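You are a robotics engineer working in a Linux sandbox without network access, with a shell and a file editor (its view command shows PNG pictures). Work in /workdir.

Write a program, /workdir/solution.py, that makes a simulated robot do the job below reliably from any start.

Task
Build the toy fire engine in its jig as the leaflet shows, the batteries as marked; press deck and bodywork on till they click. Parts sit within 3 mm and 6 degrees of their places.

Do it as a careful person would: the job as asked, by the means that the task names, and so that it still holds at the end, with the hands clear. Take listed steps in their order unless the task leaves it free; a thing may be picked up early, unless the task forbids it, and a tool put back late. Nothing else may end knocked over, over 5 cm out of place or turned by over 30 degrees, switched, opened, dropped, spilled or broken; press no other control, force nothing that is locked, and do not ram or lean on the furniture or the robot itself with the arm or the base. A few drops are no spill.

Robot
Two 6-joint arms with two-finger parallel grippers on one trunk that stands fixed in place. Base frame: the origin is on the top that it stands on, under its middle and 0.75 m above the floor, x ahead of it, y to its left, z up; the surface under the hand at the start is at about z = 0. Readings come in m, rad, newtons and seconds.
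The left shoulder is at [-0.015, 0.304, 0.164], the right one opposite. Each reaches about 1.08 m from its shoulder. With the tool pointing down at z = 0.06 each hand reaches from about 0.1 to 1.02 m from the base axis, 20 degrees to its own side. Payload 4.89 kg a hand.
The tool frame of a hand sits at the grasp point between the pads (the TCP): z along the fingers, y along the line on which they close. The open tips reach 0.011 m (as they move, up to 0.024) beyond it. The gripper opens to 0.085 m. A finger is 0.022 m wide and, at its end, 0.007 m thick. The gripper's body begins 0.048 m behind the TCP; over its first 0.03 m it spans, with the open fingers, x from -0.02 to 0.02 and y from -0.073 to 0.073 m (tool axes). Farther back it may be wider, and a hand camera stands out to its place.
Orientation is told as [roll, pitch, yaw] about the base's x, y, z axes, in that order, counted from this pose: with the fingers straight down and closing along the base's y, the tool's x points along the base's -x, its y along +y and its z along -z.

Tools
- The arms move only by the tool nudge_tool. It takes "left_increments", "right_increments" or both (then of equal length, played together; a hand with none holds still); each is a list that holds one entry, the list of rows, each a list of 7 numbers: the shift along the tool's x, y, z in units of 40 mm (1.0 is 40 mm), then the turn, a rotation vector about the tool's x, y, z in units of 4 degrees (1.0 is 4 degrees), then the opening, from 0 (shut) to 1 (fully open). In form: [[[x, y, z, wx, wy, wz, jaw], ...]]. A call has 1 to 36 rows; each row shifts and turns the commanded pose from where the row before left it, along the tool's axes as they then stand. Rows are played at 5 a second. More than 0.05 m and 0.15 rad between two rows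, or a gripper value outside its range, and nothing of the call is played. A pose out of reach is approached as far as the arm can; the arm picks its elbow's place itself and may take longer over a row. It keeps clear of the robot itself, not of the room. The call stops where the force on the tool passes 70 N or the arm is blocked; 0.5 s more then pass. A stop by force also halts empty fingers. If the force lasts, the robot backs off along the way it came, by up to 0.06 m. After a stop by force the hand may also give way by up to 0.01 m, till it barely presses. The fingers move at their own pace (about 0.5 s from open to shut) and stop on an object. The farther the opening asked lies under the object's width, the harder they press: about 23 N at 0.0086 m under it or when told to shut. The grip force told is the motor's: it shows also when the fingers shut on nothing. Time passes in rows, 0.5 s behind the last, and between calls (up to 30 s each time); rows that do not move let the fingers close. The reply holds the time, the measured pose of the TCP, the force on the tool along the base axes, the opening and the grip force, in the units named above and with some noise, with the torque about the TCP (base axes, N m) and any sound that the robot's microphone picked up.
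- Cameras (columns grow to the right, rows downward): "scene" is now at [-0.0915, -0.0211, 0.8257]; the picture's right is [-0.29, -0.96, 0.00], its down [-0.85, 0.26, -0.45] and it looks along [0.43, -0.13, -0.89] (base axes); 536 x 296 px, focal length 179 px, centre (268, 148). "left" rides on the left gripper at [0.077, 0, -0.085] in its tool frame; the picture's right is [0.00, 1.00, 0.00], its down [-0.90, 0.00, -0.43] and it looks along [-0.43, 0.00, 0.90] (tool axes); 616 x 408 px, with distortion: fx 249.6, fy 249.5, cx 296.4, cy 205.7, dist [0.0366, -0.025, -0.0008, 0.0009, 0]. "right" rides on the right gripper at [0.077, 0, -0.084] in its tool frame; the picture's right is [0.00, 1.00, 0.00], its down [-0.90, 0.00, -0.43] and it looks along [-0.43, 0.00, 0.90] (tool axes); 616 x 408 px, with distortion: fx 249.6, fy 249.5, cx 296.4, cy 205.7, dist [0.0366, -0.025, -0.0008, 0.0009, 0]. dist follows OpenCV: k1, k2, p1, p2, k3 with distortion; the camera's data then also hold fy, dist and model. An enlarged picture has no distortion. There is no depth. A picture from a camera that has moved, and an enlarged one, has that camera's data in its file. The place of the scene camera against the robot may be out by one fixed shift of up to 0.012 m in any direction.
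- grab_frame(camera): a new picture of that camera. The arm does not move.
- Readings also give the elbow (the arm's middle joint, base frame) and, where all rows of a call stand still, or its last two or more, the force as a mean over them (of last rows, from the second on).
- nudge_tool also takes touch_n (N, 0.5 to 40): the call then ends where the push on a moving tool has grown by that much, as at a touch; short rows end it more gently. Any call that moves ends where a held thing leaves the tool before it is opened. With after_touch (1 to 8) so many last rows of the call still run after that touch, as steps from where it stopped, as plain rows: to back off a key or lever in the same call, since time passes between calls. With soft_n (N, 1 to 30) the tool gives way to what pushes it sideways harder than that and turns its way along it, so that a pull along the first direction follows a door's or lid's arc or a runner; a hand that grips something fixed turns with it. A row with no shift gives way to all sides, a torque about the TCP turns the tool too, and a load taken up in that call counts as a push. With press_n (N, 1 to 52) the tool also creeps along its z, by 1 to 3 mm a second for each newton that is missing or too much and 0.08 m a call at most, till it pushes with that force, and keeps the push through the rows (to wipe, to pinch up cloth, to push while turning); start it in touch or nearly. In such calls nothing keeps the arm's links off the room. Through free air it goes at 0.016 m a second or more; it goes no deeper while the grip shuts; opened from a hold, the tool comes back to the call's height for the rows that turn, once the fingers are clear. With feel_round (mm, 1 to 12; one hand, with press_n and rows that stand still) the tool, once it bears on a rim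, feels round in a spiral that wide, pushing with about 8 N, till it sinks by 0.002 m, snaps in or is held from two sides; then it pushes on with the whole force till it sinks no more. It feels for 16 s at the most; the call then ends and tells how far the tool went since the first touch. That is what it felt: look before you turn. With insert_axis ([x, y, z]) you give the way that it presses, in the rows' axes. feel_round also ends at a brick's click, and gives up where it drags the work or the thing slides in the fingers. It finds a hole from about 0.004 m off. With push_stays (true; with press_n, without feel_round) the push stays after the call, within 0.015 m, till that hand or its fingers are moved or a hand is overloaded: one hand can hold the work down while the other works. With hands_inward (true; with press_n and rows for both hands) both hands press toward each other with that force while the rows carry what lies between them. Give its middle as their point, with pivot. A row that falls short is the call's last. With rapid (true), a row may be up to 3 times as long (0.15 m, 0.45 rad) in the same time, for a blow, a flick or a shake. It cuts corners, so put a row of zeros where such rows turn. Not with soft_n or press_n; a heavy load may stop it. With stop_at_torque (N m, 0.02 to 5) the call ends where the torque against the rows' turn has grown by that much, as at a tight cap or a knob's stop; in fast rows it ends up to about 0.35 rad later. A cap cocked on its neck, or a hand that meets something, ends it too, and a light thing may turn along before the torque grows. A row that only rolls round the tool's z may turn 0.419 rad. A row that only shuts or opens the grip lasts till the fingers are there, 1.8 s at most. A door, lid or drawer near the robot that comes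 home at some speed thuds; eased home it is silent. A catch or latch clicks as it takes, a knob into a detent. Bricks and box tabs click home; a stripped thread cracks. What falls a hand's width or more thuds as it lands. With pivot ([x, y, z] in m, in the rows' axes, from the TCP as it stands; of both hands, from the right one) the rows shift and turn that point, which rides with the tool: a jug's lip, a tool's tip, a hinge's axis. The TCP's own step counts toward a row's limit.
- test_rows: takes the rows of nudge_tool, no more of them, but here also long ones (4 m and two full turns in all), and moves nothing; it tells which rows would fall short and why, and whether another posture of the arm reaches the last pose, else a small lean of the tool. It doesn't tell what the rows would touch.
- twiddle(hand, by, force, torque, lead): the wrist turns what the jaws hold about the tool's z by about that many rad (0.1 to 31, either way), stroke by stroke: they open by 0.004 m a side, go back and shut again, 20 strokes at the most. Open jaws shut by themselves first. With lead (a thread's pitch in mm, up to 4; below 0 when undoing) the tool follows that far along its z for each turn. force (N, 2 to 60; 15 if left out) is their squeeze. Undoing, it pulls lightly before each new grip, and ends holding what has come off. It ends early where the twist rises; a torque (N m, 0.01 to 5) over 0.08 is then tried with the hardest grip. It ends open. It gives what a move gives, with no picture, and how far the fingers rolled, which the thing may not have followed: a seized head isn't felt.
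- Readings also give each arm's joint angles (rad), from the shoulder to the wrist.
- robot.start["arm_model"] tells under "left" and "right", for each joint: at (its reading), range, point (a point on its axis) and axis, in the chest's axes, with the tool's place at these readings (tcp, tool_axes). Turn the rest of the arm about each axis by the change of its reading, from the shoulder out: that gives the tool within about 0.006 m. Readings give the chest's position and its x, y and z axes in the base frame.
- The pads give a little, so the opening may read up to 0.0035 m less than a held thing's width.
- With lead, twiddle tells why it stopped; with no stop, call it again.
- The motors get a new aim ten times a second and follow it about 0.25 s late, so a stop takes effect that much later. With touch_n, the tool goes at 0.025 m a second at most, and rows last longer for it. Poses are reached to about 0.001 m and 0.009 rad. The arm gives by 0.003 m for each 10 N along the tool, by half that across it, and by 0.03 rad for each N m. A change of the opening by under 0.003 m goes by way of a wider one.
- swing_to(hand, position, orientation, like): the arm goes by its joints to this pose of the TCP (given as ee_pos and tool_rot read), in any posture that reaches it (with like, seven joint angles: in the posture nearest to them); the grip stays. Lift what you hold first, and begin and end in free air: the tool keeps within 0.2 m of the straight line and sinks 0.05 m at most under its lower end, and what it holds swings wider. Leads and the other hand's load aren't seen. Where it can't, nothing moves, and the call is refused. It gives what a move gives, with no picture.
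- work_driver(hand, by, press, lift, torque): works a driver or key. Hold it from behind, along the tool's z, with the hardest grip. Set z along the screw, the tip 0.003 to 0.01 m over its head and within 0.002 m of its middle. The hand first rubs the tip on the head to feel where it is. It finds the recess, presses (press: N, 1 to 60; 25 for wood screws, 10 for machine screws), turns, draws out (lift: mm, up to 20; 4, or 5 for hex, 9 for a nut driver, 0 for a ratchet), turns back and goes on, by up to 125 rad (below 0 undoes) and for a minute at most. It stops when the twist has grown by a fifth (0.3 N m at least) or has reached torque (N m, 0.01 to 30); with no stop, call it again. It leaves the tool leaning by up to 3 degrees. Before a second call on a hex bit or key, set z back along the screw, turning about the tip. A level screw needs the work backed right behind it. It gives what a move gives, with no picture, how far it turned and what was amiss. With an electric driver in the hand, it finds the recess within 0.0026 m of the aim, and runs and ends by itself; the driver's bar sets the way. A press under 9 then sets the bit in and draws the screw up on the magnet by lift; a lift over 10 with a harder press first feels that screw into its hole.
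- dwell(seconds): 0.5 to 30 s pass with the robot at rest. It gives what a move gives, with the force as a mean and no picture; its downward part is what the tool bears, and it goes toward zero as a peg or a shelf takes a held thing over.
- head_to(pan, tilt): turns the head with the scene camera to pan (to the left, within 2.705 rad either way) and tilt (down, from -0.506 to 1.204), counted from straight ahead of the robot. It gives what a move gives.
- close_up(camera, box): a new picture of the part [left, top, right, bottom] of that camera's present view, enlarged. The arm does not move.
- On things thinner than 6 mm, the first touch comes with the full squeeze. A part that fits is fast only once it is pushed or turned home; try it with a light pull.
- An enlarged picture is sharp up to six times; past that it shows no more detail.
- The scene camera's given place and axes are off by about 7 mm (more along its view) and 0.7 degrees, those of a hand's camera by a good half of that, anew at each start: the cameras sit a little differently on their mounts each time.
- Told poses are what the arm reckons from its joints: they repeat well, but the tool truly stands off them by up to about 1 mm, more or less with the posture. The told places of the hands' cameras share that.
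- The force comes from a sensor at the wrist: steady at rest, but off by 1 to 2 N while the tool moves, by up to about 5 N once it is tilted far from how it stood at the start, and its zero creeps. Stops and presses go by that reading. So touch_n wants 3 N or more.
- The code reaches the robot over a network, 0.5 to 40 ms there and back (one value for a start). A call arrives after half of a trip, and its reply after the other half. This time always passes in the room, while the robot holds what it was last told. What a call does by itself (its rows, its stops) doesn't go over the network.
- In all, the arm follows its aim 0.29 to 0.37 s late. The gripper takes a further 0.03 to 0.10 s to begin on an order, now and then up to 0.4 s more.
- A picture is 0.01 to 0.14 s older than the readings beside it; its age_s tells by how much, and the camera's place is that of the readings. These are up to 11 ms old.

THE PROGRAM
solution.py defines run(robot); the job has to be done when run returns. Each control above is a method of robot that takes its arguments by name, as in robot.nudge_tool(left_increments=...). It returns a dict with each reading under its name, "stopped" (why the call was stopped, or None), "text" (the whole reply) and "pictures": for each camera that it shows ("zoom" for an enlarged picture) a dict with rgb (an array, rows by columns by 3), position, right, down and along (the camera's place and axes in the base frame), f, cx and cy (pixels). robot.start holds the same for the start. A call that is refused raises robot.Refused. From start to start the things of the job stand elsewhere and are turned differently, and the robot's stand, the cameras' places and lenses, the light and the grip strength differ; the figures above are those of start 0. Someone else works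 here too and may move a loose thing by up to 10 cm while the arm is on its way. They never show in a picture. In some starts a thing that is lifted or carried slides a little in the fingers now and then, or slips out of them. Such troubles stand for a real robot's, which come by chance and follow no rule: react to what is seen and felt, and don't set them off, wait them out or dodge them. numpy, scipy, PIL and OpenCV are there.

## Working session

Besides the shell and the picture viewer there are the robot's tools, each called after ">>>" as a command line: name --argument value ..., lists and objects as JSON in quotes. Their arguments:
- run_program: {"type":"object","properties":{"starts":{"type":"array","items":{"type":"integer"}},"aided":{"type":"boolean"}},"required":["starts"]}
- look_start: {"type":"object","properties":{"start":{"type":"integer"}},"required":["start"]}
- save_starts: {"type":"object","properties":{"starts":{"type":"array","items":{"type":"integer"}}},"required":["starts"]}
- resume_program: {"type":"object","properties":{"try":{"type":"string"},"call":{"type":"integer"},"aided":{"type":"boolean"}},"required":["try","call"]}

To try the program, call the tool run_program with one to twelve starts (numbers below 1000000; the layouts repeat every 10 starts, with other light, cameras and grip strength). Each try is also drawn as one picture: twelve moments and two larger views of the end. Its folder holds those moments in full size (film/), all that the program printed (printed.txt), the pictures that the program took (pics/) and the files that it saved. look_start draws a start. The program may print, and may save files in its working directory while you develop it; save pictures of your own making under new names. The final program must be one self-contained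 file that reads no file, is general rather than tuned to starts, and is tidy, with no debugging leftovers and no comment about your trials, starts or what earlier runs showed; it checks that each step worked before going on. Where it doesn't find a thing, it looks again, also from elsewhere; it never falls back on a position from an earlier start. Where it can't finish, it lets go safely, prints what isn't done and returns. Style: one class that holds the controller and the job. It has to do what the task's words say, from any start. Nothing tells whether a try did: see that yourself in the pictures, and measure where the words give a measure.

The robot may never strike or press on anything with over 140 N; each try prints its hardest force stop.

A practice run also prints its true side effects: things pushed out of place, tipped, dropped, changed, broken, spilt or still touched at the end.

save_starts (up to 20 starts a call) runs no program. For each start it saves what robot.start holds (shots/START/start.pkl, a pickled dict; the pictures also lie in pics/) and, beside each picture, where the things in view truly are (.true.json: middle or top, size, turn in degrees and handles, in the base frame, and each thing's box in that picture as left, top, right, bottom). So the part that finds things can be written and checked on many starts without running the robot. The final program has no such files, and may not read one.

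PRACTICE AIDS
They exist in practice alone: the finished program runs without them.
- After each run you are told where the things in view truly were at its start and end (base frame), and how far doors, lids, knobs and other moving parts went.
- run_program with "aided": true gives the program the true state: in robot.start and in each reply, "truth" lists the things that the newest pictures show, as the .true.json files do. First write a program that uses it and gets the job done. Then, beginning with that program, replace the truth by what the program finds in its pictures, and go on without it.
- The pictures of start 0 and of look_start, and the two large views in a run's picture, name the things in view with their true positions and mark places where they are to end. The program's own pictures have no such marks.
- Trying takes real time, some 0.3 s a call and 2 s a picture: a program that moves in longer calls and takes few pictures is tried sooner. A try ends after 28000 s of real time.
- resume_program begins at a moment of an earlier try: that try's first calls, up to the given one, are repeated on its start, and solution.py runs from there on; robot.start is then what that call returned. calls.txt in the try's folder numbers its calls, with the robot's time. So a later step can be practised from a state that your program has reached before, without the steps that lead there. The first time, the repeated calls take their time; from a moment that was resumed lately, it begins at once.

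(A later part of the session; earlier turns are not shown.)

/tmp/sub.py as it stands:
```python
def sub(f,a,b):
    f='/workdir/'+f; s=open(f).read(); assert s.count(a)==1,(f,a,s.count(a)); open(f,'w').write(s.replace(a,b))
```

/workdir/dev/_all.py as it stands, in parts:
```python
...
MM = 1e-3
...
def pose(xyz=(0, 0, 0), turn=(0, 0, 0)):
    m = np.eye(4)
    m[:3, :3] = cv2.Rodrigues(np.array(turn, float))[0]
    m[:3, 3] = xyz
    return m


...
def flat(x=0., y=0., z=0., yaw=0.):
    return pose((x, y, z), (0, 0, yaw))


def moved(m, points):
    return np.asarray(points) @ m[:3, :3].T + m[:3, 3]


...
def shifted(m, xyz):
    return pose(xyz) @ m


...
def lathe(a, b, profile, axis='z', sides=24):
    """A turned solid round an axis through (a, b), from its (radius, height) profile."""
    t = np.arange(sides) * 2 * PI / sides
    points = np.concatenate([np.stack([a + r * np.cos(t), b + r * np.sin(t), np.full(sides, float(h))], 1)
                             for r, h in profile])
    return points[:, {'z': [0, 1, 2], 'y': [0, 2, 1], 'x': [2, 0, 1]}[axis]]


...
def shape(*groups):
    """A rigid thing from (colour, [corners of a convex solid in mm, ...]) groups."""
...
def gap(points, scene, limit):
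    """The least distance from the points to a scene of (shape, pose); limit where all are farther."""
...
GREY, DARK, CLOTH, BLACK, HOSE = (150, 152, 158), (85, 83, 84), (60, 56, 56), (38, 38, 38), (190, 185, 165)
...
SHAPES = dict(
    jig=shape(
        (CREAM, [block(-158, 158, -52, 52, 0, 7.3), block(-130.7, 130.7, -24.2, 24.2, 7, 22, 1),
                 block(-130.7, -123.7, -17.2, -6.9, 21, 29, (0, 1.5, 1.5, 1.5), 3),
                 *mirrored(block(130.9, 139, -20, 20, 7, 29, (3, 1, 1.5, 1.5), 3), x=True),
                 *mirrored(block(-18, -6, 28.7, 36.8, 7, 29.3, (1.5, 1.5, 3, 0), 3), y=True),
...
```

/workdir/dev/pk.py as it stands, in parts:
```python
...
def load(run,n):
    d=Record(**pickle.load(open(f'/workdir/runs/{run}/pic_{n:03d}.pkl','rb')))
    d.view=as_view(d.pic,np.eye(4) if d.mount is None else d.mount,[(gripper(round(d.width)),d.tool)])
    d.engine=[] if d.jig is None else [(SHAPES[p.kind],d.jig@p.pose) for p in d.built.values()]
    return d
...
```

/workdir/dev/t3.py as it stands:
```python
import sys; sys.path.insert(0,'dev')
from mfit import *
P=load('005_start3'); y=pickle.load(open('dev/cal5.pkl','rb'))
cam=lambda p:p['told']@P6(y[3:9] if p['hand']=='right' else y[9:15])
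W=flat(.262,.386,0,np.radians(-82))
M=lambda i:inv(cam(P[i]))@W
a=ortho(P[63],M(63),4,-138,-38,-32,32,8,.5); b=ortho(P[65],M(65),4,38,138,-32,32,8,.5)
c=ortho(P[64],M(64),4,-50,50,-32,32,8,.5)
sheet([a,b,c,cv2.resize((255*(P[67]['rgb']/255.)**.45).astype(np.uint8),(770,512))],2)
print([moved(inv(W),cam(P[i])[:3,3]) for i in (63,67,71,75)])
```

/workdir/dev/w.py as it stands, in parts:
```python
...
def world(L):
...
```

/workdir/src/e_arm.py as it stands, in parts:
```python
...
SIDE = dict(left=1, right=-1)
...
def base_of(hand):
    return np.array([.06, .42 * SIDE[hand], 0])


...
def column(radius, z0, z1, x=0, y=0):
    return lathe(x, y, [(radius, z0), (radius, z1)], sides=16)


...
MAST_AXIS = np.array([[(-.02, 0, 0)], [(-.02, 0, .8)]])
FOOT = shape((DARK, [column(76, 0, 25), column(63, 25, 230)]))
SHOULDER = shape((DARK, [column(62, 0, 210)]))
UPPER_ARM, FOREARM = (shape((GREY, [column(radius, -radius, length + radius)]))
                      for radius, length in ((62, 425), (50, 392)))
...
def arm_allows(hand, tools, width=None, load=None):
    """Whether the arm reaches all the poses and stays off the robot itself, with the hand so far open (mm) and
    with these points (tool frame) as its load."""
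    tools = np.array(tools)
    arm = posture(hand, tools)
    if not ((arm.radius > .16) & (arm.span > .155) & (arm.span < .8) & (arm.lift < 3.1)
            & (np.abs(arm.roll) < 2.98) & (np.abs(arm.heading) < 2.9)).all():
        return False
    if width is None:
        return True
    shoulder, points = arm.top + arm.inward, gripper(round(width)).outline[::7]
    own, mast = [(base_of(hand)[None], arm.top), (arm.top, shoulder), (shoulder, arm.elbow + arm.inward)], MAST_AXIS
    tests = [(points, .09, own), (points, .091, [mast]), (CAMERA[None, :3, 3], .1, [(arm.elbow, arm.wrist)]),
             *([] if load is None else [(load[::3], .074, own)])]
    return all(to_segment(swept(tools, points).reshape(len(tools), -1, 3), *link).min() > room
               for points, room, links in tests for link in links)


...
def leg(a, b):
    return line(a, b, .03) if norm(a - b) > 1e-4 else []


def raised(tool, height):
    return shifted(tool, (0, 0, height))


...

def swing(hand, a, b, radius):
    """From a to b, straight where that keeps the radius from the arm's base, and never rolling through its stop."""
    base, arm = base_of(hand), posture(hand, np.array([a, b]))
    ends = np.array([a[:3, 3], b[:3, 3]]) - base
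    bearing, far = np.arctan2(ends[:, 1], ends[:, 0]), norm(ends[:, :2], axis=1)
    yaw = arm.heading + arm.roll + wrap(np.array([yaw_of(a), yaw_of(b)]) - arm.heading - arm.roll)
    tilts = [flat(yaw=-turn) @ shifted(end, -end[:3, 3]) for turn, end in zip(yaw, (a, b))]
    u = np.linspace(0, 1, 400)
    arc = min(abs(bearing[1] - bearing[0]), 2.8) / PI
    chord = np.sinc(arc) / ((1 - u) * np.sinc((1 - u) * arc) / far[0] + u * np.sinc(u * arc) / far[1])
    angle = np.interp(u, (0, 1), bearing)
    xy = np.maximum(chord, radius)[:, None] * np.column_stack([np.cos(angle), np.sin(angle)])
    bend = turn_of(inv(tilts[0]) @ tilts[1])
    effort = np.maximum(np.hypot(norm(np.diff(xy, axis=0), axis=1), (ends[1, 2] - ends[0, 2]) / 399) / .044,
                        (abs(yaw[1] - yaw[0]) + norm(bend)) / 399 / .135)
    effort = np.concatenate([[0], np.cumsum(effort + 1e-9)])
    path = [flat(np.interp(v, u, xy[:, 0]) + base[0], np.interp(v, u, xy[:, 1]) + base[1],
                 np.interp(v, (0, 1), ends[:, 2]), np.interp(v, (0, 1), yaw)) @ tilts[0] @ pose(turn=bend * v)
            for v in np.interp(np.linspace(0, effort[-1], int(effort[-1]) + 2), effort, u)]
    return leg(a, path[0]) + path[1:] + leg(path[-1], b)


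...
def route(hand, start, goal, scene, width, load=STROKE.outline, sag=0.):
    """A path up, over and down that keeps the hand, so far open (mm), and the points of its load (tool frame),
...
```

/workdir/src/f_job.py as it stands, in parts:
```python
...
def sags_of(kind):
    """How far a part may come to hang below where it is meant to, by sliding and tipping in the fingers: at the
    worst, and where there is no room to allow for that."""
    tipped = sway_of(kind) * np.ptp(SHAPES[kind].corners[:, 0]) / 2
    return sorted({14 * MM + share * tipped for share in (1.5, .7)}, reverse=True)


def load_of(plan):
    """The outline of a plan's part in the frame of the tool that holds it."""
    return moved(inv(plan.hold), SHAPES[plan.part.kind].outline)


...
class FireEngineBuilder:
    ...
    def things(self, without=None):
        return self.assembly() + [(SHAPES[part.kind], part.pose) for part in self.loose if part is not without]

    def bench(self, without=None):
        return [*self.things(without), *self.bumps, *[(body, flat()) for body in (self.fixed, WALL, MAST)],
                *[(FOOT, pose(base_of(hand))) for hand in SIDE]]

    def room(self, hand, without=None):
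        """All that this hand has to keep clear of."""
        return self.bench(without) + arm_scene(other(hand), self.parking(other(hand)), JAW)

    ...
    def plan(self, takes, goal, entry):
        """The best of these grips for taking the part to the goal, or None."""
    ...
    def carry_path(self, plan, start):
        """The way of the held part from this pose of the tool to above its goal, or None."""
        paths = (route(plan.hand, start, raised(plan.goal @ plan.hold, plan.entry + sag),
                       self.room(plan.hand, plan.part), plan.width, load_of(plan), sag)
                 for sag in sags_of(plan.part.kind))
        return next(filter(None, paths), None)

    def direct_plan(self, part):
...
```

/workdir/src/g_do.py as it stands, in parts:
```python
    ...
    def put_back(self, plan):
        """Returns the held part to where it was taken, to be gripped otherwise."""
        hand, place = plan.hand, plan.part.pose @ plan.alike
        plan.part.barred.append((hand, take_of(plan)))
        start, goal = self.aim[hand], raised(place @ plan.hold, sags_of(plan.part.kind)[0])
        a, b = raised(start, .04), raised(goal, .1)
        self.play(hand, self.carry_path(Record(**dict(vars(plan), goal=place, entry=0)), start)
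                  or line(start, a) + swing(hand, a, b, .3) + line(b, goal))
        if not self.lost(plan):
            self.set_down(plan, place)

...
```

```bash
cd /workdir; cat src/a_geom.py src/b_parts.py; cat dev/s4.py; cat dev/w.py; cat /tmp/new_a2.txt /tmp/new_b2.txt | cut -c1-220
```

```text
import itertools
from copy import copy
from functools import lru_cache
from types import SimpleNamespace as Record

import cv2
import numpy as np
from numpy.linalg import inv, norm
from scipy.optimize import least_squares
from scipy.spatial import ConvexHull
from scipy.spatial.transform import Rotation

MM = 1e-3
PI = np.pi
QUARTER = np.array([[0, 1], [-1, 0]])


# ---------------------------------------------------------------- poses (4 x 4 matrices)

def pose(xyz=(0, 0, 0), turn=(0, 0, 0)):
    m = np.eye(4)
    m[:3, :3] = cv2.Rodrigues(np.array(turn, float))[0]
    m[:3, 3] = xyz
    return m


def twist(six):
    return pose(six[:3], six[3:])


def flat(x=0., y=0., z=0., yaw=0.):
    return pose((x, y, z), (0, 0, yaw))


def moved(m, points):
    return np.asarray(points) @ m[:3, :3].T + m[:3, 3]


def turn_of(m):
    return cv2.Rodrigues(np.ascontiguousarray(m[:3, :3]))[0].ravel()


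def yaw_of(m):
    """Heading of a part or of the tool, told by its y axis."""
    return np.arctan2(-m[0, 1], m[1, 1])


def wrap(angle):
    return (angle + PI) % (2 * PI) - PI


def shifted(m, xyz):
    return pose(xyz) @ m


def between(a, b, share):
    return shifted(a @ pose(turn=turn_of(inv(a) @ b) * share), (b - a)[:3, 3] * share)


# ---------------------------------------------------------------- shapes from convex solids (mm)

def block(x0, x1, y0, y1, z0, z1, bevel=0., drop=None):
    """A box; its top edges are bevelled inward by bevel (one figure, or one for each side)."""
    b = np.broadcast_to(bevel, 4)
    drop = b.max() if drop is None else drop
    points = list(itertools.product((x0, x1), (y0, y1), (z0, z1 - drop)))
    if drop:
        points += itertools.product((x0 + b[0], x1 - b[1]), (y0 + b[2], y1 - b[3]), (z1,))
    return np.array(points, float)


def rounded(x0, x1, y0, y1, z0, z1, c):
    """A box with all its edges chamfered by c."""
    corners = np.array(list(itertools.product((x0, x1), (y0, y1), (z0, z1))), float)
    inward = np.sign(corners.mean(0) - corners) * c
    return np.concatenate([corners + inward * (1 - axis) for axis in np.eye(3)])


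def lathe(a, b, profile, axis='z', sides=24):
    """A turned solid round an axis through (a, b), from its (radius, height) profile."""
    t = np.arange(sides) * 2 * PI / sides
    points = np.concatenate([np.stack([a + r * np.cos(t), b + r * np.sin(t), np.full(sides, float(h))], 1)
                             for r, h in profile])
    return points[:, {'z': [0, 1, 2], 'y': [0, 2, 1], 'x': [2, 0, 1]}[axis]]


def peg(x, y, z0, z1, radius, tip=1.):
    return lathe(x, y, [(radius, z0), (radius, z1 - 1.5 * tip), (radius - tip, z1)], sides=18)


def mirrored(solid, x=False, y=False):
    return [solid * (sx, sy, 1) for sx in (1, -1)[:1 + x] for sy in (1, -1)[:1 + y]]


def along_edges(edges, spacing):
    return np.concatenate([np.linspace(a, b, int(norm(b - a) / spacing) + 2)[:-1] for a, b in edges])


def convex(corners, colour):
    """A convex solid (in m) with its face planes, its edges and the normals of the faces beside each edge."""
    corners = corners * MM
    hull = ConvexHull(corners)
    eq = hull.equations
    pairs = [(i, j, k) for i, beside in enumerate(hull.neighbors) for j, k in enumerate(beside)
             if k > i and eq[i, :3] @ eq[k, :3] < .9999]
    return Record(corners=corners, colour=colour,
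                  planes=eq[np.unique(np.round(eq, 5) + 0., axis=0, return_index=True)[1]],
                  edges=np.array([corners[np.delete(hull.simplices[i], j)] for i, j, _ in pairs]),
                  flanks=np.array([eq[[i, k], :3] for i, _, k in pairs]))


def shape(*groups):
    """A rigid thing from (colour, [corners of a convex solid in mm, ...]) groups."""
    solids = [convex(corners, colour) for colour, group in groups for corners in group]
    corners = np.concatenate([solid.corners for solid in solids])
    edges = np.concatenate([solid.edges for solid in solids])
    outline = np.concatenate([corners, along_edges(edges, 5 * MM)])
    return Record(solids=solids, corners=corners, low=corners.min(0), high=corners.max(0), edges=edges,
                  boxes=np.array([(solid.corners.min(0), solid.corners.max(0)) for solid in solids]),
                  flanks=np.concatenate([solid.flanks for solid in solids]),
                  outline=outline[np.unique(np.round(outline / (4 * MM)), axis=0, return_index=True)[1]])


def middle_of(body, place):
    return moved(place, (body.low + body.high) / 2)


def joined(scene):
    """One shape from several (shape, pose)."""
    return shape(*[(solid.colour, [moved(place, solid.corners) / MM]) for body, place in scene
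                   for solid in body.solids])


def within(points, low, high):
    return points[np.flatnonzero(cv2.inRange(points[None], low, high))]


def gap(points, scene, limit):
    """The least distance from the points to a scene of (shape, pose); limit where all are farther."""
    for body, place in scene:
        middle = middle_of(body, place)
        half = np.abs(place[:3, :3]) @ (body.high - body.low) / 2 + limit
        near = within(points, middle - half, middle + half)
        if not len(near):
            continue
        near = (near - place[:3, 3]) @ place[:3, :3]
        boxes = body.boxes + [[-limit], [limit]]
        for index in np.flatnonzero(((boxes[:, 0] < near.max(0)) & (boxes[:, 1] > near.min(0))).all(1)):
            planes, close = body.solids[index].planes, within(near, *boxes[index])
            limit = np.maximum((planes[:, :3] @ close.T + planes[:, 3:]).max(0),
                               norm(close - np.clip(close, *body.boxes[index]), axis=1)).min(initial=limit)
            if not limit:
                return 0.
    return limit


# ---------------------------------------------------------------- the kit (mm; x is the front, z = 0 the underside)

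MAT, CREAM, STEEL, WHITE = (105, 150, 122), (240, 232, 175), (150, 150, 150), (222, 222, 216)
GREY, DARK, CLOTH, BLACK, HOSE = (150, 152, 158), (85, 83, 84), (60, 56, 56), (38, 38, 38), (190, 185, 165)
GLOSS = (38, 38, 39)    # a black that turns white where it mirrors a lamp
RED, ORANGE, YELLOW, GREEN, BLUE = (195, 38, 38), (225, 115, 45), (230, 195, 45), (28, 125, 82), (35, 70, 200)

AXLES_X, BAY_X, BAY_Y, MARK_X, FLOOR = (-114, -42, 100), -77.5, 14, 15, 4


def chassis_solids():
    solids = [block(-123, 130, -25.1, 25.1, 0, FLOOR), block(-130, -123, -6, 25.1, 0, FLOOR),
              block(-130, -123, -25.1, -18, 0, FLOOR), peg(-122, 14, FLOOR, 29.7, 3), peg(119, 0, FLOOR, 29.7, 3),
              block(-31.7, -28.7, -10, 10, FLOOR, 10, (.3, 1, .3, .3), 1.5),
              block(86.7, 89.7, -10, 10, FLOOR, 10, (1, .3, .3, .3), 1.5)]
    one_side = [block(-130, 130, 25.1, 28, 0, 8.8),
                *[block(x0, x1, y, y + 3, FLOOR, 10, (.3, .3, 1, .3), 1.5)
                  for x0, x1, y in ((-28, -5, 13.7), (32, 48, 13.7), (53, 86, 10.7))],
                block(BAY_X - 25, BAY_X + 25, BAY_Y + 7.6, BAY_Y + 10.5, FLOOR, 8.8, (.3, .3, 1, .3), 1.5),
                block(BAY_X - 25, BAY_X + 25, BAY_Y - 10.6, BAY_Y - 7.7, FLOOR, 8.8, (.3, .3, .3, 1), 1.5),
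                block(BAY_X + 25.7, BAY_X + 28.7, BAY_Y - 8, BAY_Y + 8, FLOOR, 15.9, (1, .3, .3, .3), 1.5),
                block(BAY_X - 28.7, BAY_X - 25.7, BAY_Y - 8, BAY_Y + 8, FLOOR, 15.9, (.3, 1, .3, .3), 1.5)]
    for x in AXLES_X:
        one_side += [block(x - 7, x + 7, 19, 24.4, FLOOR, 10.4),
                     block(x - 7, x - 2.3, 19, 24.4, FLOOR, 21.2, (.5, 2.2, 1.3, 1.3), 2.2),
                     block(x + 2.3, x + 7, 19, 24.4, FLOOR, 21.2, (2.2, .5, 1.3, 1.3), 2.2)]
    return solids + [half for solid in one_side for half in mirrored(solid, y=True)]


def spot(x, y, z, radius):
    """The mouth of a hole in a level face."""
    return lathe(x, y, [(radius, z), (radius, z + .1)])


SHAPES = dict(
    jig=shape(
        (CREAM, [block(-158, 158, -52, 52, 0, 7.3), block(-130.7, 130.7, -24.2, 24.2, 7, 22, 1),
                 block(-130.7, -123.7, -17.2, -6.9, 21, 29, (0, 1.5, 1.5, 1.5), 3),
                 *mirrored(block(130.9, 139, -20, 20, 7, 29, (3, 1, 1.5, 1.5), 3), x=True),
                 *mirrored(block(-18, -6, 28.7, 36.8, 7, 29.3, (1.5, 1.5, 3, 0), 3), y=True),
                 *mirrored(block(62, 74, 28.7, 36.8, 7, 29.3, (1.5, 1.5, 3, 0), 3), y=True)]),
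        (STEEL, mirrored(lathe(148.3, 41, [(5.7, 7), (5.7, 8.5)]), True, True))),
    chassis=shape(
        (DARK, chassis_solids()),
        (WHITE, [bar for x in (BAY_X - MARK_X, BAY_X + MARK_X)
                 for bar in mirrored(block(x - 4.7, x + 4.7, BAY_Y - 1.1, BAY_Y + 1.1, FLOOR, FLOOR + .1), y=True)])),
    axle=shape(
        (BLACK, mirrored(lathe(0, 21.7, [(19.7, 29), (21.7, 31), (21.7, 41), (19.7, 43)], 'y', 32), y=True)),
        (WHITE, [lathe(0, 21.7, [(5.6, -10.2), (5.6, 10.2)], 'y')]),
        (STEEL, [lathe(0, 21.7, [(1.5, -29), (1.5, 29)], 'y', 18),
                 *mirrored(lathe(0, 21.7, [(13.4, 43), (13.4, 43.3)], 'y'), y=True)])),
    battery=shape(
        (GREEN, [lathe(0, 7, [(7, -24.7), (7, 9.9)], 'x')]),
        (WHITE, [lathe(0, 7, [(7, 9.9), (7, 23.7)], 'x')]),
        (STEEL, [lathe(0, 7, [(5.6, -24.9), (5.6, -24.7)], 'x'), lathe(0, 7, [(2.7, 23.7), (2.7, 25)], 'x')])),
    gearbox=shape((GLOSS, [block(-57, 21, -12.8, 12.8, 0, 21.4, 1), block(21, 57, -9.8, 9.8, 0, 21.4, 1)])),
    deck=shape(
        (GREY, [block(-130, 130, -28, 28, 0, 21), block(71.6, 127.2, -25.1, 25.1, 21, 27.3, 1.5),
                peg(-52, 0, 21, 28.5, 3), peg(48.4, 0, 21, 28.5, 3),
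                *mirrored(peg(-110.5, 14.5, 21, 35, 2.5), y=True), *mirrored(peg(88.8, 11, 27.3, 32.7, 2.5), y=True)]),
        (WHITE, [block(130, 136, -28, 28, 2, 12, 1)]),
        (BLACK, [spot(-122, 14, 21, 3.2)])),
    reel=shape(
        (ORANGE, [lathe(0, 0, [(13, 0), (13, 2)], sides=32), lathe(0, 0, [(13, 17.6), (13, 19.6)], sides=32)]),
        (HOSE, [lathe(0, 0, [(12.3, 2), (12.3, 17.6)], sides=32)]),
        (BLACK, [spot(0, 0, 19.6, 3.2), spot(0, 0, -.1, 3.2)])),
    seat=shape((CLOTH, [rounded(-11, 11, -20, 20, 0, 9.4, 1), rounded(-11, 11, -20, 20, 9.4, 15, 2),
                        rounded(-11, -4, -20, 20, 13, 33, 2)])),
    tank=shape(
        (RED, [block(-71, 71, -28, 28, 0, 44, 1), peg(-59, 0, 44, 51, 2.5), peg(-41, 0, 44, 51, 2.5)]),
        (WHITE, [block(54, 60, -13, 13, 44, 58)])),
    cab=shape((RED, [block(-31, 31, -28, 28, 0, 52, 1.5), *mirrored(peg(13, 13, 52, 58.5, 2.5), y=True)])),
    turntable=shape((YELLOW, [lathe(0, 0, [(19, 0), (19, 13.2), (18.2, 14)], sides=32), peg(-6, 0, 14, 21, 2.5),
                              peg(9, 0, 14, 21, 2.5), block(-18, -14.5, -8, 8, 14, 24, .8)]),
                    (BLACK, mirrored(spot(9, 0, -.1, 3), x=True))),
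    lightbar=shape(
        (BLUE, [rounded(-7, 7, -22, 22, 0, 8.2, 1), rounded(-7, 7, -22, 22, 8.2, 15, 2.5)]),
        (WHITE, [block(-7.2, 7.2, -4, 4, 8.2, 15.3)])),
    ladder=shape(
        (WHITE, [block(-82, -51, -13, 13, 0, 12), *mirrored(block(-51, 82, 9.9, 13, 0, 12), y=True),
                 *[block(x - 1.5, x + 1.5, -9.9, 9.9, 0, 3.5) for x in range(-40, 78, 13)]]),
        (DARK, [spot(-74, 0, 12, 3), spot(-59, 0, 12, 3)])))


# ---------------------------------------------------------------- the leaflet

def step(name, on, x, y, z, entry, click=False):
    """A part's place on the one that carries it; entry is how far above that place it first meets a guide."""
    return Record(name=name, kind=name.split()[-1], on=on, seat=flat(x * MM, y * MM, z * MM), entry=entry * MM,
                  click=click)


STEPS = [step('chassis', 'jig', 0, 0, 22, 7.3),
         *[step(name + ' axle', 'chassis', x, 0, -9.8, 10.8) for name, x in zip(('rear', 'middle', 'front'), AXLES_X)],
         step('left battery', 'chassis', BAY_X, BAY_Y, FLOOR, 11.9),
         step('right battery', 'chassis', BAY_X, -BAY_Y, FLOOR, 11.9),
         step('gearbox', 'chassis', 29, 0, FLOOR, 6),
         step('deck', 'chassis', 0, 0, 9, 21, click=True),
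         step('left reel', 'deck', -110.5, 14.5, 21, 14), step('right reel', 'deck', -110.5, -14.5, 21, 14),
         step('seat', 'deck', 88.8, 0, 27.3, 5.4),
         step('tank', 'deck', -7, 0, 21, 7.5, click=True), step('cab', 'deck', 99, 0, 21, 39.3, click=True),
         step('turntable', 'tank', -50, 0, 44, 7, click=True), step('lightbar', 'cab', 13, 0, 52, 6.5, click=True),
         step('ladder', 'turntable', 68, 0, 14, 7, click=True)]

# Where each kind of part is pressed, to click it home or to feel how it sits, and the opening that takes the
# fingers past what it carries (mm).
TOPS = dict(chassis=[(-12, 0, FLOOR, 0), (68, 0, FLOOR, 0)], axle=[(0, 36, 43.4, 0), (0, -36, 43.4, 0)],
            battery=[(-10, 0, 14, 0), (10, 0, 14, 0)], gearbox=[(-40, 0, 21.4, 0), (40, 0, 21.4, 0)],
            deck=[(0, 0, 21, 0), (143, 0, 12, 0)], reel=[(0, 0, 19.6, 0)], seat=[(-7.5, 0, 33, 0)],
            tank=[(0, 0, 44, 30)], cab=[(-10, 0, 52, 30)], turntable=[(1, 0, 14, 30)], lightbar=[(0, 0, 15.3, 0)],
            ladder=[(-66, 0, 12, 0)])

# (turn that leaves a part as it is, cost of gripping it so)
ALIKE = dict(
    axle=[(flat(yaw=flip) @ flat(z=.0217) @ pose(turn=(0, spin, 0)) @ flat(z=-.0217), 6 * spin ** 2 + abs(spin))
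          for flip in (0, PI) for spin in np.radians([0, 15, -15, 30, -30])],
    reel=[(flat(yaw=k * PI / 6), 0) for k in range(12)], lightbar=[(flat(), 0), (flat(yaw=PI), 0)])

# The ways up in which a part may come to lie: upright, on its back, on its sides and on its ends.
WAYS_UP = [pose(turn=PI / 2 * np.array(quarters))
           for quarters in ((0, 0, 0), (2, 0, 0), (1, 0, 0), (-1, 0, 0), (0, 1, 0), (0, -1, 0))]


def tidied(kind, place):
    """The pose with a rolling part's top turned up, and with a part that lies flat on the mat set exactly so."""
    body = SHAPES[kind]
    middle = pose(middle_of(body, flat()))
    if kind in ('axle', 'battery'):
        axis = np.eye(3)[int(kind == 'axle')]
        up = place[2, :3]
        place = place @ middle @ pose(turn=axis * np.arctan2(np.cross((0, 0, 1), up) @ axis, up[2])) @ inv(middle)
    if kind == 'reel' and place[2, 2] < 0:
        place = place @ middle @ WAYS_UP[1] @ inv(middle)
    up = max(WAYS_UP, key=lambda way: way[2, :3] @ place[2, :3])[2, :3]
    level = place @ middle @ pose(turn=np.cross(up, place[2, :3])) @ inv(middle)
    level = shifted(level, (0, 0, -moved(level, body.corners)[:, 2].min()))
    return level if misplaced(body, place, level) < 2.5 * MM else place


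def misplaced(body, a, b):
    """How far the corners of a thing at one pose lie from those at another, at the most."""
    return norm(moved(a, body.corners) - moved(b, body.corners), axis=1).max()
exec(open('/workdir/dev/w.py').read())
for L in map(int,sys.argv[1:] or range(10)):
    t0=time.time(); r=simulate(world(L)); print(L,'%.0fs'%(time.time()-t0),*r,flush=True)
exec(open('/workdir/dev/env.py').read())
def world(L):
    fx,bare,tr,jig=pickle.load(open(f'/workdir/dev/world{L}.pkl','rb'))
    b=FireEngineBuilder(Record(start={h+k:[0,0,0] for h in SIDE for k in('_ee_pos','_tool_rot')})); b.jig=flat(*jig[:2,3],0,yaw_of(jig))
    b.fixed=shape((GREY,[s.corners/MM for s in fx.solids if abs(s.corners[:,2].max()-.045)>1e-4]))
    for (k,_,_),W in tr.items():
        if not any(p.kind==k and norm(p.pose[:2,3]-W[:2,3])<.01 for p in b.loose): b.loose.append(Record(kind=k,pose=W,barred=[],sure=True))
    b.active='right' if jig[1,3]<0 else 'left'; b.mount={b.active:flat()}; b.plus_forward={'left battery':True,'right battery':False}
    b.vacant=cv2.morphologyEx((bare|footprint(b.things())).astype(np.uint8),cv2.MORPH_CLOSE,np.ones((9,9)))>0
    return b
def tag(pl):
    lean=np.degrees(np.arccos(-take_of(pl)[2,2]))
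    return f"{pl.hand[0].upper()}{pl.cost:.1f}"+(f"/{lean:.0f}d" if lean>1 else '')+(f"/g{pl.room/MM:.0f}" if pl.room<.005 else '')
def simulate(b):
    out=[]; ok=True
    def relay(p,st):
        pl=b.relay_plan(p,st)
        if pl: out.append(f"[{p.kind[:3]}>{tag(pl)}]"); p.pose=pl.goal; b.active=pl.hand; b.mount[pl.hand]=flat()
        else: out.append(f"[{p.kind[:3]}>none]")
        return pl
    for p in b.loose:
        st=[s for s in STEPS if s.kind==p.kind][0]
        if not b.at_turn(st).direct_plan(p): relay(p,st)
    for st in STEPS:
        b.step=st; P=[p for p in b.loose if p.kind==st.kind]
        opts=[pl for p in P for pl in [b.direct_plan(p)] if pl]
        if not opts:
            for p in P:
                if relay(p,st): opts=[pl for pl in [b.direct_plan(p)] if pl]; break
        if opts:
            pl=min(opts,key=lambda o:o.cost); p=pl.part; b.active=pl.hand; b.mount[pl.hand]=flat(); out.append(st.kind[:3]+':'+tag(pl))
        else: p=P[0]; out.append(f"{st.kind[:3]}:NONE{np.round(p.pose[:2,3],2)}"); ok=False
        b.loose=[q for q in b.loose if q is not p]; b.built[st.name]=Record(kind=st.kind,pose=b.seat_of(st,flat()))
    return ok,' '.join(out)
0 7s True [dec>R3.2/20d] cha:R0.9 axl:R0.2 axl:R0.3 axl:R0.2 bat:R0.4 bat:R0.4 gea:L3.3 dec:R2.3 ree:R0.1 ree:R0.1 sea:R0.6 tan:R0.6 cab:R0.6 tur:R0.4 lig:R0.3 lad:R0.4
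1 12s True [ree>R2.3/10d] [lig>L4.4/10d] cha:L0.2 axl:L0.1 axl:L0.4 axl:R2.0 bat:R0.4 bat:R0.4 gea:R1.0 dec:R0.9 ree:R0.1 ree:R0.2 sea:R0.6 tan:R0.6 cab:R0.8 tur:R0.5 lig:R0.8 lad:R0.4
2 7s True cha:R0.9/10d axl:R0.2 axl:R0.4 axl:R0.9 bat:R0.6 bat:R1.7/10d gea:R0.7 dec:R0.7 ree:R0.3 ree:R0.9/10d sea:R1.7 tan:R0.2 cab:R0.1 tur:R1.7/10d/g5 lig:R0.3 lad:R0.1
3 19s True [ree>L6.3/30d/g5] cha:L3.3/20d axl:L0.2 axl:L0.2 axl:L1.4/15d bat:L0.3 bat:L0.5 gea:L0.2 dec:L2.1/20d ree:L0.1 ree:L1.2/10d sea:L3.8/20d tan:L0.2 cab:R3.5 tur:R0.8 lig:R0.5 lad:R0.2
4 5s True cha:R0.8 axl:R0.3 axl:R0.4 axl:R0.3 bat:R0.4 bat:R0.4 gea:R0.8 dec:R0.6 ree:R0.1 ree:L3.3 sea:R2.2 tan:R1.5/10d cab:R0.5 tur:R0.4 lig:R0.2 lad:R0.4
5 6s True cha:R5.2/10d axl:R0.9 axl:L1.7 axl:L0.4 bat:L0.3 bat:L0.5 gea:L4.1/20d/g4 dec:L0.6 ree:L0.1 ree:L0.3 sea:L0.5 tan:L0.2 cab:L2.2/20d tur:L1.3/10d lig:L0.5 lad:L0.2
6 21s True [lad>R9.9/40d/g4] cha:R1.0 axl:R0.2 axl:R0.3 axl:R0.3 bat:R0.5 bat:R0.4 gea:R3.3/10d/g1 dec:R0.9 ree:R0.1 ree:R3.5/20d/g2 sea:R0.5 tan:R0.7 cab:R2.4/20d tur:R0.4 lig:R0.2 lad:R2.7/20d
7 13s True [sea>R3.9/20d/g2] [dec>R0.9/10d] cha:R2.7/20d axl:R0.3 axl:R0.3 axl:R0.2 bat:R1.1 [bat>R0.5] bat:R4.9/30d gea:R1.2 dec:R1.6 ree:R0.2 ree:R1.8/10d sea:R0.3 tan:R0.9/10d cab:R0.5 tur:R0.8 lig:R0.3 lad:R3.4/20d
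8 9s True [lad>L3.2] cha:L0.7 axl:L0.3 axl:L0.3 axl:R1.8 bat:R0.5 bat:R0.3 gea:R1.6 dec:R1.6/10d ree:R0.1 ree:R0.1 sea:L4.4/10d tan:R2.0 cab:R0.2 tur:R0.3 lig:R2.1/10d/g3 lad:R0.6
9 5s True [cha>L3.3] cha:R2.3 axl:R0.4 axl:R0.4 axl:R0.7 bat:R0.7 bat:R1.7/10d gea:R0.3 dec:R0.1 ree:R0.4 ree:R1.6/10d sea:R1.5/10d tan:R0.1 cab:R0.7 tur:R0.5 lig:R0.3 lad:R0.6
```

```bash
cd /workdir; cat dev/harness.py; cat dev/mk.py; cat /tmp/t3.py; ls runs/027 runs/028
```

```text
# practice harness: logs calls, draws fits, keeps states for resume_program
import sys,pickle,time,os,traceback,glob as _glob
LOG=open('log.txt','w')
def log(*a): print(*a,file=LOG,flush=True)
def say(*a): log(*a); print(*a)
def r1(v,n=1): return np.round(np.asarray(v,float),n).tolist()
def ptxt(m): return f"({m[0,3]/MM:.1f},{m[1,3]/MM:.1f},{m[2,3]/MM:.1f} y{np.degrees(yaw_of(m)):.1f})"
NAME={id(v):k for k,v in SHAPES.items()}
CUR=Record(n=0,b=None,depth=0,truth=None,ref=None,drop=False,close=[]); RNG=np.random.default_rng()
def overlay(view,body,place,others,col):
    if not hasattr(view,'no'): return
    if getattr(view,'im',None) is None: view.im=(255*(view.rgb/255.)**.7).astype(np.uint8)
    e=visible_edges(view,body,place,others,4)
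    for a in np.round(project(view,moved(place,e.points))).astype(int): view.im[a[1],a[0]]=col
    cv2.imwrite(f'fit_{view.no:03d}.png',view.im[...,::-1])
_fit,_recognise=fit,recognise
def fit(views,body,place,spread,others=(),pivot=np.eye(4),*a,**k):
    new,q=_fit(views,body,place,spread,others,pivot,*a,**k)
    if not CUR.depth:
        ref=CUR.ref if CUR.ref is not None and id(body) in NAME else place
        d=inv(ref@pivot)@new@pivot
        log('   fit',*[getattr(v,'no','-') for v in views],NAME.get(id(body),'engine'),'d',r1(d[:3,3]/MM),r1(np.degrees(turn_of(d))),'q %.2f'%q)
        for v in views: overlay(v,body,new,others,(255,0,255) if id(body) in NAME else (0,255,255))
    return new,q
TN={'chassis':'chassis','wheel axle':'axle','drive gearbox':'gearbox','penlight battery':'battery','bench seat':'seat','hose reel':'reel','deck':'deck','cab':'cab','light bar':'lightbar','tank body':'tank','turntable':'turntable','ladder':'ladder'}
def truth(label,kind,place,axes=None):
    S=SHAPES[kind]; c=moved(place,(S.low+S.high)/2); T=[t for t in CUR.truth or [] if TN.get(t['name'])==kind]
    if T:
        t=min(T,key=lambda t:norm(t['centre']-c)); R=(place if axes is None else axes)[:3,:3]
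        log('   TRUE',label,kind,r1((t['centre']-c)@R/MM),'yaw',r1((t['yaw']-np.degrees(yaw_of(place))+90)%180-90),'tilt',t['tilt'])
def recognise(view,kind,place,others=(),*a,**k):
    CUR.depth+=1; new,q=_recognise(view,kind,place,others,*a,**k); CUR.depth-=1
    if CUR.b.verbose: log('   rec',getattr(view,'no','-'),kind,ptxt(place),'->',ptxt(new),'q %.2f'%q); overlay(view,SHAPES[kind],new,others,(255,0,255))
    return new,q
DROPPED=set()
class Dev(FireEngineBuilder):
    verbose=True; last_stop=None
    def __init__(s,robot): super().__init__(robot); CUR.b=s; s.t0=time.time()
    def call(s,name,**k):
        CUR.n+=1; r=super().call(name,**k); CUR.truth=r.get('truth') or CUR.truth; s.last_stop=r.get('stopped') or s.last_stop
        hand='left' if 'left_increments' in k else 'right' if 'right_increments' in k else k.get('camera') or k.get('hand') or s.active or 'right'
        extra=' | '.join(l for l in r['text'].split('\n') if l and not l.startswith(('t:','left_','right_','chest','head pan','left joints','right joints','The pictures','pictures','stops so far')))
        if 'leant' in extra or 'its limit' in extra or 'pop' in extra: print(CUR.n,extra[:90])
        if name=='test_rows':
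            if 'in reach' not in extra: log(CUR.n,name,extra[:300])
        elif name in('close_up','grab_frame'):
            log(CUR.n,name,hand); pickle.dump(dict(pic=list(r['pictures'].values())[0],mount=s.mount.get(hand),tool=s.tool(hand) if hand in SIDE else None,width=s.width(hand) if hand in SIDE else 0,hand=hand,truth=r.get('truth'),jig=s.jig,built=s.built,loose=s.loose,step=s.step.name,now={a:b for a,b in s.now.items() if a!='pictures'}),open(f'pic_{CUR.n:03d}.pkl','wb'))
        else:
            rows=k.get(hand+'_increments',[[]])[0]; opt={a:(r1(b,2) if a=='insert_axis' else b) for a,b in k.items() if 'increments' not in a}
            log(CUR.n,'t%.1f'%r['t'],name[:5],hand[0],len(rows),opt or '',ptxt(s.tool(hand)),'F',r1(r[hand+'_force']),'w%.1f'%s.width(hand),'g%.0f'%r[hand+'_grasp_force'],extra[:260].replace('the force on the tool changed by as much as was asked; the commanded pose now lies on the row\'s line, as far along as the tool got','TOUCH'))
        return r
    def close_up(s,*a,**k): v=super().close_up(*a,**k); v.no=CUR.n; return v
    def frame(s,*a,**k): v=super().frame(*a,**k); v.no=CUR.n; return v
    def identify(s,views,kind,*a,**k):
        s.verbose=False; f=super().identify(views,kind,*a,**k); s.verbose=True
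        log('  identify',kind,[ptxt(p) for p in f]); return f
    def calibrate(s,hand):
        new=hand not in s.mount; ok=super().calibrate(hand)
        if new: log('  calibrate',hand,ok,*((r1(s.mount[hand][:3,3]/MM),r1(np.degrees(turn_of(s.mount[hand])),2),ptxt(s.jig)) if ok else ()))
        return ok
    def set_in(s,plan,put):
        n=CUR.n; ok=super().set_in(plan,put); d=s.tool(s.active)[:3,3]-put[:3,3]; log('  SET',s.step.name,ok,r1(d/MM),'calls',CUR.n-n)
        if CUR.n-n>5: say('set_in',s.step.name,ok,n,CUR.n-n)
        return ok
    def relay(s,part):
        t=time.time(); f=fallen_over(part); r=super().relay(part)
        if f or not r: say('relay',part.kind,'fallen' if f else '',r,CUR.n)
        return r
    def pick(s,plan):
        log(f"  PICK {plan.part.kind} {plan.hand} cost {plan.cost:.1f} lean {np.degrees(np.arccos(min(1,-take_of(plan)[2,2]))):.0f} room {plan.room/MM:.1f} at {ptxt(plan.part.pose)} goal {ptxt(plan.goal)} tilt {np.degrees(norm(turn_of(plan.lie))):.0f} w {plan.width}")
        nb=len(plan.part.barred); ok=super().pick(plan)
        if not ok and len(plan.part.barred)>nb: say('pick failed',plan.part.kind,CUR.n)
        return ok
    def carry(s,plan):
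        key=(s.step.name,len(s.built)); CUR.drop=RNG.random()<DROP and key not in DROPPED; mine=CUR.drop
        if mine: DROPPED.add(key)
        s.last_stop=None; ok=super().carry(plan); CUR.drop=False
        if not ok and not mine: say('carry failed',plan.part.kind,CUR.n,str(s.last_stop)[-60:-20])
        return ok
    def line_up(s,plan):
        CUR.ref=held=s.tool(plan.hand)@inv(plan.hold); old=plan.hold; r=super().line_up(plan); CUR.ref=None
        d=old@inv(plan.hold)
        if norm(d-np.eye(4))>5e-4: say('slid',s.step.name,CUR.n,r1(d[:3,3]/MM),r1(np.degrees(turn_of(d))))
        truth('held',plan.part.kind,held,flat(yaw=yaw_of(plan.hold@np.eye(4))+yaw_of(held))); return r
    def look_at(s,hand,part):
        r=super().look_at(hand,part); truth('loose',part.kind,part.pose); return r
    def read_marks(s):
        r=super().read_marks(); log('  marks',r,s.plus_forward); return r
    def put_back(s,plan): say('put back',plan.part.kind,CUR.n); super().put_back(plan)
    def press(s,step,*a): n=s.not_fast(); r=super().press(step,*a); say('pressed',step.name,r,n,'->',s.not_fast(),CUR.n); return r
    def check(s,part):
        r=super().check(part); truth('seated',s.step.kind,s.seat_of(s.step) if r is None else s.jig@r)
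        if r is None: say('check failed',s.step.name,CUR.n)
        return r
    def search_for(s,kind,views,hints=()):
        n=CUR.n; known=s.things(); T=[t for t in CUR.truth or [] if TN.get(t['name'])==kind]; CUR.close=[]
        CUR.depth+=1; ok=super().search_for(kind,views,hints); CUR.depth-=1
        p=s.loose[-1].pose if ok else None; T=[t for t in CUR.truth or [] if TN.get(t['name'])==kind] or T
        pickle.dump(dict(kind=kind,views=[v.no for v in views],close=[v.no for v in CUR.close],known=[(NAME[id(b)],m) for b,m in known],fixed=s.fixed,truth=T,found=p,hints=hints),open(f'search_{n:03d}.pkl','wb'))
        if ok:
            c=middle_of(SHAPES[kind],p); t=min(T,key=lambda t:norm(t['centre']-c)) if T else None
            say('found',kind,n,ptxt(p),'up',r1(p[2,:3],2),*(('err',r1((t['centre']-c)/MM,0),'yaw',t['yaw'],'tilt',t['tilt']) if t else ()))
            for v in CUR.close: overlay(v,SHAPES[kind],p,s.things(s.loose[-1]),(255,0,255))
        else: say('NOT found',kind,n,[(t['centre'],t['tilt']) for t in T])
        return ok
    def look_round(s,*a): v=super().look_round(*a); CUR.close=CUR.close+v if CUR.depth else v; return v
    def survey(s): say('survey',CUR.n) if s.loose or len(s.built)>1 else 0; super().survey()
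    def play(s,hand,path,still=0,**k):
        if CUR.drop:
            CUR.drop=False; n=int(RNG.integers(2,min(len(path),12)+1)); tilt=pose(turn=RNG.normal(size=3)*(.04,.08,.04)*(n<len(path)-3))
            head=path[:n-1]+[path[n-1]@tilt]; head=line(s.aim[hand],head[0],.05,.14)+[q for a,c in zip(head,head[1:]) for q in line(a,c,.05,.14)]
            tail=[q@tilt for q in (path[n:n+2]+[path[min(n+1,len(path)-1)]]*3)[:3]]; rows=s.rows(hand,head+tail)
            for r in rows[-4:]: r[6]=min(1,(s.width(hand)+8)/JAW)
            for i in range(0,len(rows),36): s.call('nudge_tool',**{hand+'_increments':[rows[i:i+36]]})
            s.aim[hand]=s.tool(hand); say(f'DROP {s.step.name} {n}/{len(path)} call {CUR.n}'); return 'dropped'
        return super().play(hand,path,still,**k)
    def keep(s):
        d={k:v for k,v in vars(s).items() if k not in('robot','now')}
        pickle.dump(d,open(f'state_{CUR.n:03d}.pkl','wb'))
    def put_on(s,step):
        if step.name in s.built: return True
        log(f'== {step.name} (call {CUR.n}, t {s.now["t"]:.0f}, wall {time.time()-s.t0:.0f})'); s.keep()
        if STOP_AT==step.name: return False
        return super().put_on(step)
    def prepare(s):
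        log(f'== prepare (call {CUR.n}, t {s.now["t"]:.0f}, wall {time.time()-s.t0:.0f})'); s.keep(); super().prepare()
def run(robot):
    b=Dev(robot)
    try:
        if RESUME:
            vars(b).update(pickle.load(open(RESUME,'rb'))); b.t0=time.time(); CUR.n=int(RESUME[-7:-4]); b.step=[s for s in STEPS if s.name==b.step.name][0]
            exec(AFTER,dict(globals(),b=b))
        else: b.build()
    except Exception: log(traceback.format_exc()); print(traceback.format_exc()[-700:])
    say('calls',CUR.n,'t',b.now['t'],'wall %.0f'%(time.time()-b.t0))
"""mk.py final | dev [resume=FILE] [stop=STEP] [after=CODE]"""
import sys,glob
src=''.join(open(f).read() for f in sorted(glob.glob('/workdir/src/*.py')))
if sys.argv[1]=='dev':
    o=dict(a.split('=',1) for a in sys.argv[2:]); r=o.get('resume')
    after=o.get('after','all(b.put_on(s) for s in STEPS)')
    if after.endswith('.py'): after=open(after).read()
    src+=f"\n\nRESUME={('/workdir/'+r) if r else None!r}\nSTOP_AT={o.get('stop')!r}\nDROP={o.get('drop',0)}\nAFTER={after!r}\n"+open('/workdir/dev/harness.py').read()
compile(src,'solution.py','exec'); open('/workdir/solution.py','w').write(src); print(len(src.splitlines()),'lines')
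import glob,pickle,sys,re
exec(''.join(open(f).read() for f in sorted(glob.glob(f'/workdir/src/*.py'))))
n=re.search(r'== tank \(call (\d+)',open('/workdir/runs/027_start147/log.txt').read())[1]
d=pickle.load(open(f'/workdir/runs/027_start147/state_{n}.pkl','rb'))
b=FireEngineBuilder.__new__(FireEngineBuilder); vars(b).update(d); b.step=STEPS[11]
plan=b.direct_plan(b.lying('tank')[0])
path=b.carry_path(plan,take_of(plan)); load=load_of(plan)
print(plan.cost,np.round(inv(plan.hold)[:3,3]/MM))
for p in path[-9:]:
    a=posture('right',p[None]); sh=a.top+a.inward[0]; u=(a.elbow[0]-a.top)/.425; w=a.inward[0]/.138; v=np.cross(w,u)
    P=(moved(p,load)-sh)@np.array([u,v,w]).T; k=norm(P,axis=1).argmin()
    print(np.round(p[:3,3]/MM), round(np.degrees(yaw_of(p))),'lift',round(np.degrees(a.lift[0])),'nearest (along,side,out)',np.round(P[k]/MM),round(norm(P[k])/MM))ls: cannot access 'runs/027': No such file or directory
ls: cannot access 'runs/028': No such file or directory
```

```bash
cd /workdir; cp -r src src_bak6; grep -n "FOOT" src/*.py; PYTHONPATH=/tmp python - <<'E'
from sub import sub
sub('src/e_arm.py',"""FOOT = shape((DARK, [column(76, 0, 25), column(63, 25, 230)]))
""","""FOOT = shape((DARK, [column(76, 0, 25), column(63, 25, 230)]))
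FOOT_ROOM = shape((DARK, [lathe(0, 0, [(78, 0), (104, 47), (108, 80), (108, 110), (63, 230)])]))   # to be kept free
""")
sub('src/e_arm.py',"""             *([] if load is None else [(load[::3], .074, own)])]""","""             *([] if load is None else [(load[::3], .095, own[1:])])]""")
sub('src/e_arm.py',"""def swing(hand, a, b, radius):""","""def off_feet(points):
    \"\"\"The level shift that takes these points out from under the room round the arms' feet.\"\"\"
    away = np.concatenate([(points - base_of(hand)) * (1, 1, 0) for hand in SIDE])
    nearest = away[np.argmin(norm(away, axis=1))]
    return nearest * max((FOOT_ROOM.high[0] + 4 * MM) / norm(nearest) - 1, 0)


def swing(hand, a, b, radius):""")
sub('src/f_job.py',"""*[(FOOT, pose(base_of(hand))) for hand in SIDE]]""","""*[(FOOT_ROOM, pose(base_of(hand))) for hand in SIDE]]""")
sub('src/f_job.py',"""        paths = (route(plan.hand, start, raised(plan.goal @ plan.hold, plan.entry + sag),
                       self.room(plan.hand, plan.part), plan.width, load_of(plan), sag)
                 for sag in sags_of(plan.part.kind))
        return next(filter(None, paths), None)
""","""        shift = off_feet(moved(start, load_of(plan)))
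        clear = raised(shifted(start, shift), .7 * norm(shift))
        for sag in sags_of(plan.part.kind):
            path = route(plan.hand, clear, raised(plan.goal @ plan.hold, plan.entry + sag),
                         self.room(plan.hand, plan.part), plan.width, load_of(plan), sag)
            if path:
                return 2 * leg(start, clear) + path
        return None
""")
sub('src/g_do.py',"""        hand, place = plan.hand, plan.part.pose @ plan.alike
        plan.part.barred""","""        hand, place = plan.hand, plan.part.pose @ plan.alike
        place = shifted(place, off_feet(moved(place, SHAPES[plan.part.kind].outline)))
        plan.part.barred""")
E
export OMP_NUM_THREADS=1 OPENBLAS_NUM_THREADS=1
cat > /tmp/t4.py <<'E'
exec(open('/workdir/dev/w.py').read())
for L in range(10):
    b=world(L)
    for p in b.loose:
        s=off_feet(moved(p.pose,SHAPES[p.kind].outline))
        if norm(s)>0:
            g0=gap(moved(p.pose,SHAPES[p.kind].outline),b.things(p)+[(b.fixed,flat())],.05)
            g1=gap(moved(shifted(p.pose,s),SHAPES[p.kind].outline),b.things(p)+[(b.fixed,flat())],.05)
            print(L,p.kind,np.round(s/MM),'gap',round(g0/MM),round(g1/MM))
E
python /tmp/t4.py
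(python dev/s4.py 0 1 2 3 4 > /tmp/new_a3.txt &  python dev/s4.py 5 6 7 8 9 > /tmp/new_b3.txt; wait); cat /tmp/new_a3.txt /tmp/new_b3.txt
```

```text
src/e_arm.py:140:FOOT = shape((DARK, [column(76, 0, 25), column(63, 25, 230)]))
src/e_arm.py:215:    return [(FOOT, pose(base_of(hand))), (SHOULDER, laid_along(arm.top, arm.top + inward)),
src/f_job.py:154:                *[(FOOT, pose(base_of(hand))) for hand in SIDE]]
0 deck [-0. -2.  0.] gap 50 50
3 deck [ 4. -1.  0.] gap 46 47
8 deck [  4. -24.   0.] gap 50 50
8 ladder [10.  9.  0.] gap 50 39
0 7s True [dec>R3.2/20d] cha:R0.9 axl:R0.2 axl:R0.3 axl:R0.2 bat:R0.4 bat:R0.4 gea:L3.7 dec:R2.3 ree:R0.1 ree:R0.1 sea:R0.6 tan:R0.6 cab:R0.6 tur:R0.4 lig:R0.3 lad:R0.4
1 14s True [ree>R2.3/10d] [lig>R6.0/30d] cha:R0.9 axl:R0.2 axl:R0.3 axl:R0.5 bat:R0.4 bat:R0.4 gea:R1.0 dec:R0.9 ree:R0.1 ree:R0.2 sea:R0.6 tan:R0.6 cab:R0.8 tur:R0.5 lig:R0.8 lad:R0.4
2 13s True [cha>L3.2] cha:R1.8 axl:R0.2 axl:R0.4 axl:R0.9 bat:R0.6 bat:R1.7/10d gea:R0.7 dec:R0.7 ree:R0.3 ree:R0.9/10d sea:R1.7 tan:R0.2 cab:R0.1 tur:R1.7/10d/g5 lig:R0.3 lad:R0.1
3 21s True [ree>L6.3/30d/g5] cha:L3.3/20d axl:L0.2 axl:L0.2 axl:L1.4/15d bat:L0.3 bat:L0.5 gea:L0.2 dec:L2.1/20d ree:L0.1 ree:L1.2/10d sea:L3.8/20d tan:L0.2 cab:R3.5 tur:R0.8 lig:R0.5 lad:R0.2
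4 5s True cha:R0.8 axl:R0.3 axl:R0.4 axl:R0.3 bat:R0.4 bat:R0.4 gea:R0.8 dec:R0.6 ree:R0.1 ree:L3.3 sea:R2.2 tan:R1.5/10d cab:R0.5 tur:R0.4 lig:R0.2 lad:R0.4
5 7s True cha:R6.4/20d axl:R0.9 axl:L1.7 axl:L0.4 bat:L0.3 bat:L0.5 gea:L4.1/20d/g4 dec:L0.6 ree:L0.1 ree:L0.3 sea:L0.5 tan:L0.2 cab:L2.2/20d tur:L1.3/10d lig:L0.5 lad:L0.2
6 21s True [lad>R9.9/40d/g4] cha:R1.0 axl:R0.2 axl:R0.3 axl:R0.3 bat:R0.5 bat:R0.4 gea:R3.3/10d/g1 dec:R0.9 ree:R0.1 ree:R3.5/20d/g2 sea:R0.5 tan:R0.7 cab:R2.4/20d tur:R0.4 lig:R0.2 lad:R2.7/20d
7 203s False [cha>L3.5] [sea>R5.4/20d/g2] [dec>none] [lad>R0.3] cha:L7.3/30d axl:L0.4 axl:R1.8 axl:R0.2 bat:R1.1 [bat>R0.5] bat:R4.9/30d gea:R1.2 [dec>none] dec:NONE[ 0.09 -0.67] ree:R0.2 ree:R1.8/10d sea:R0.3 tan:R1.4/10d cab:R0.5 tur:R0.8 lig:R0.3 lad:R5.3/30d
8 9s True [lad>L4.4] cha:L0.7 axl:L0.3 axl:L0.3 axl:R1.8 bat:R0.5 bat:R0.3 gea:R1.6 dec:R1.6/10d ree:R0.1 ree:R0.1 sea:L4.4/10d tan:R2.0 cab:R0.2 tur:R0.3 lig:R2.1/10d/g3 lad:R0.6
9 6s True [cha>L3.3] cha:R2.3 axl:R0.4 axl:R0.4 axl:R0.7 bat:R0.7 bat:R1.7/10d gea:R0.3 dec:R0.1 ree:R0.4 ree:R2.1/20d sea:R1.5/10d tan:R0.1 cab:R0.7 tur:R0.5 lig:R0.3 lad:R0.6
```

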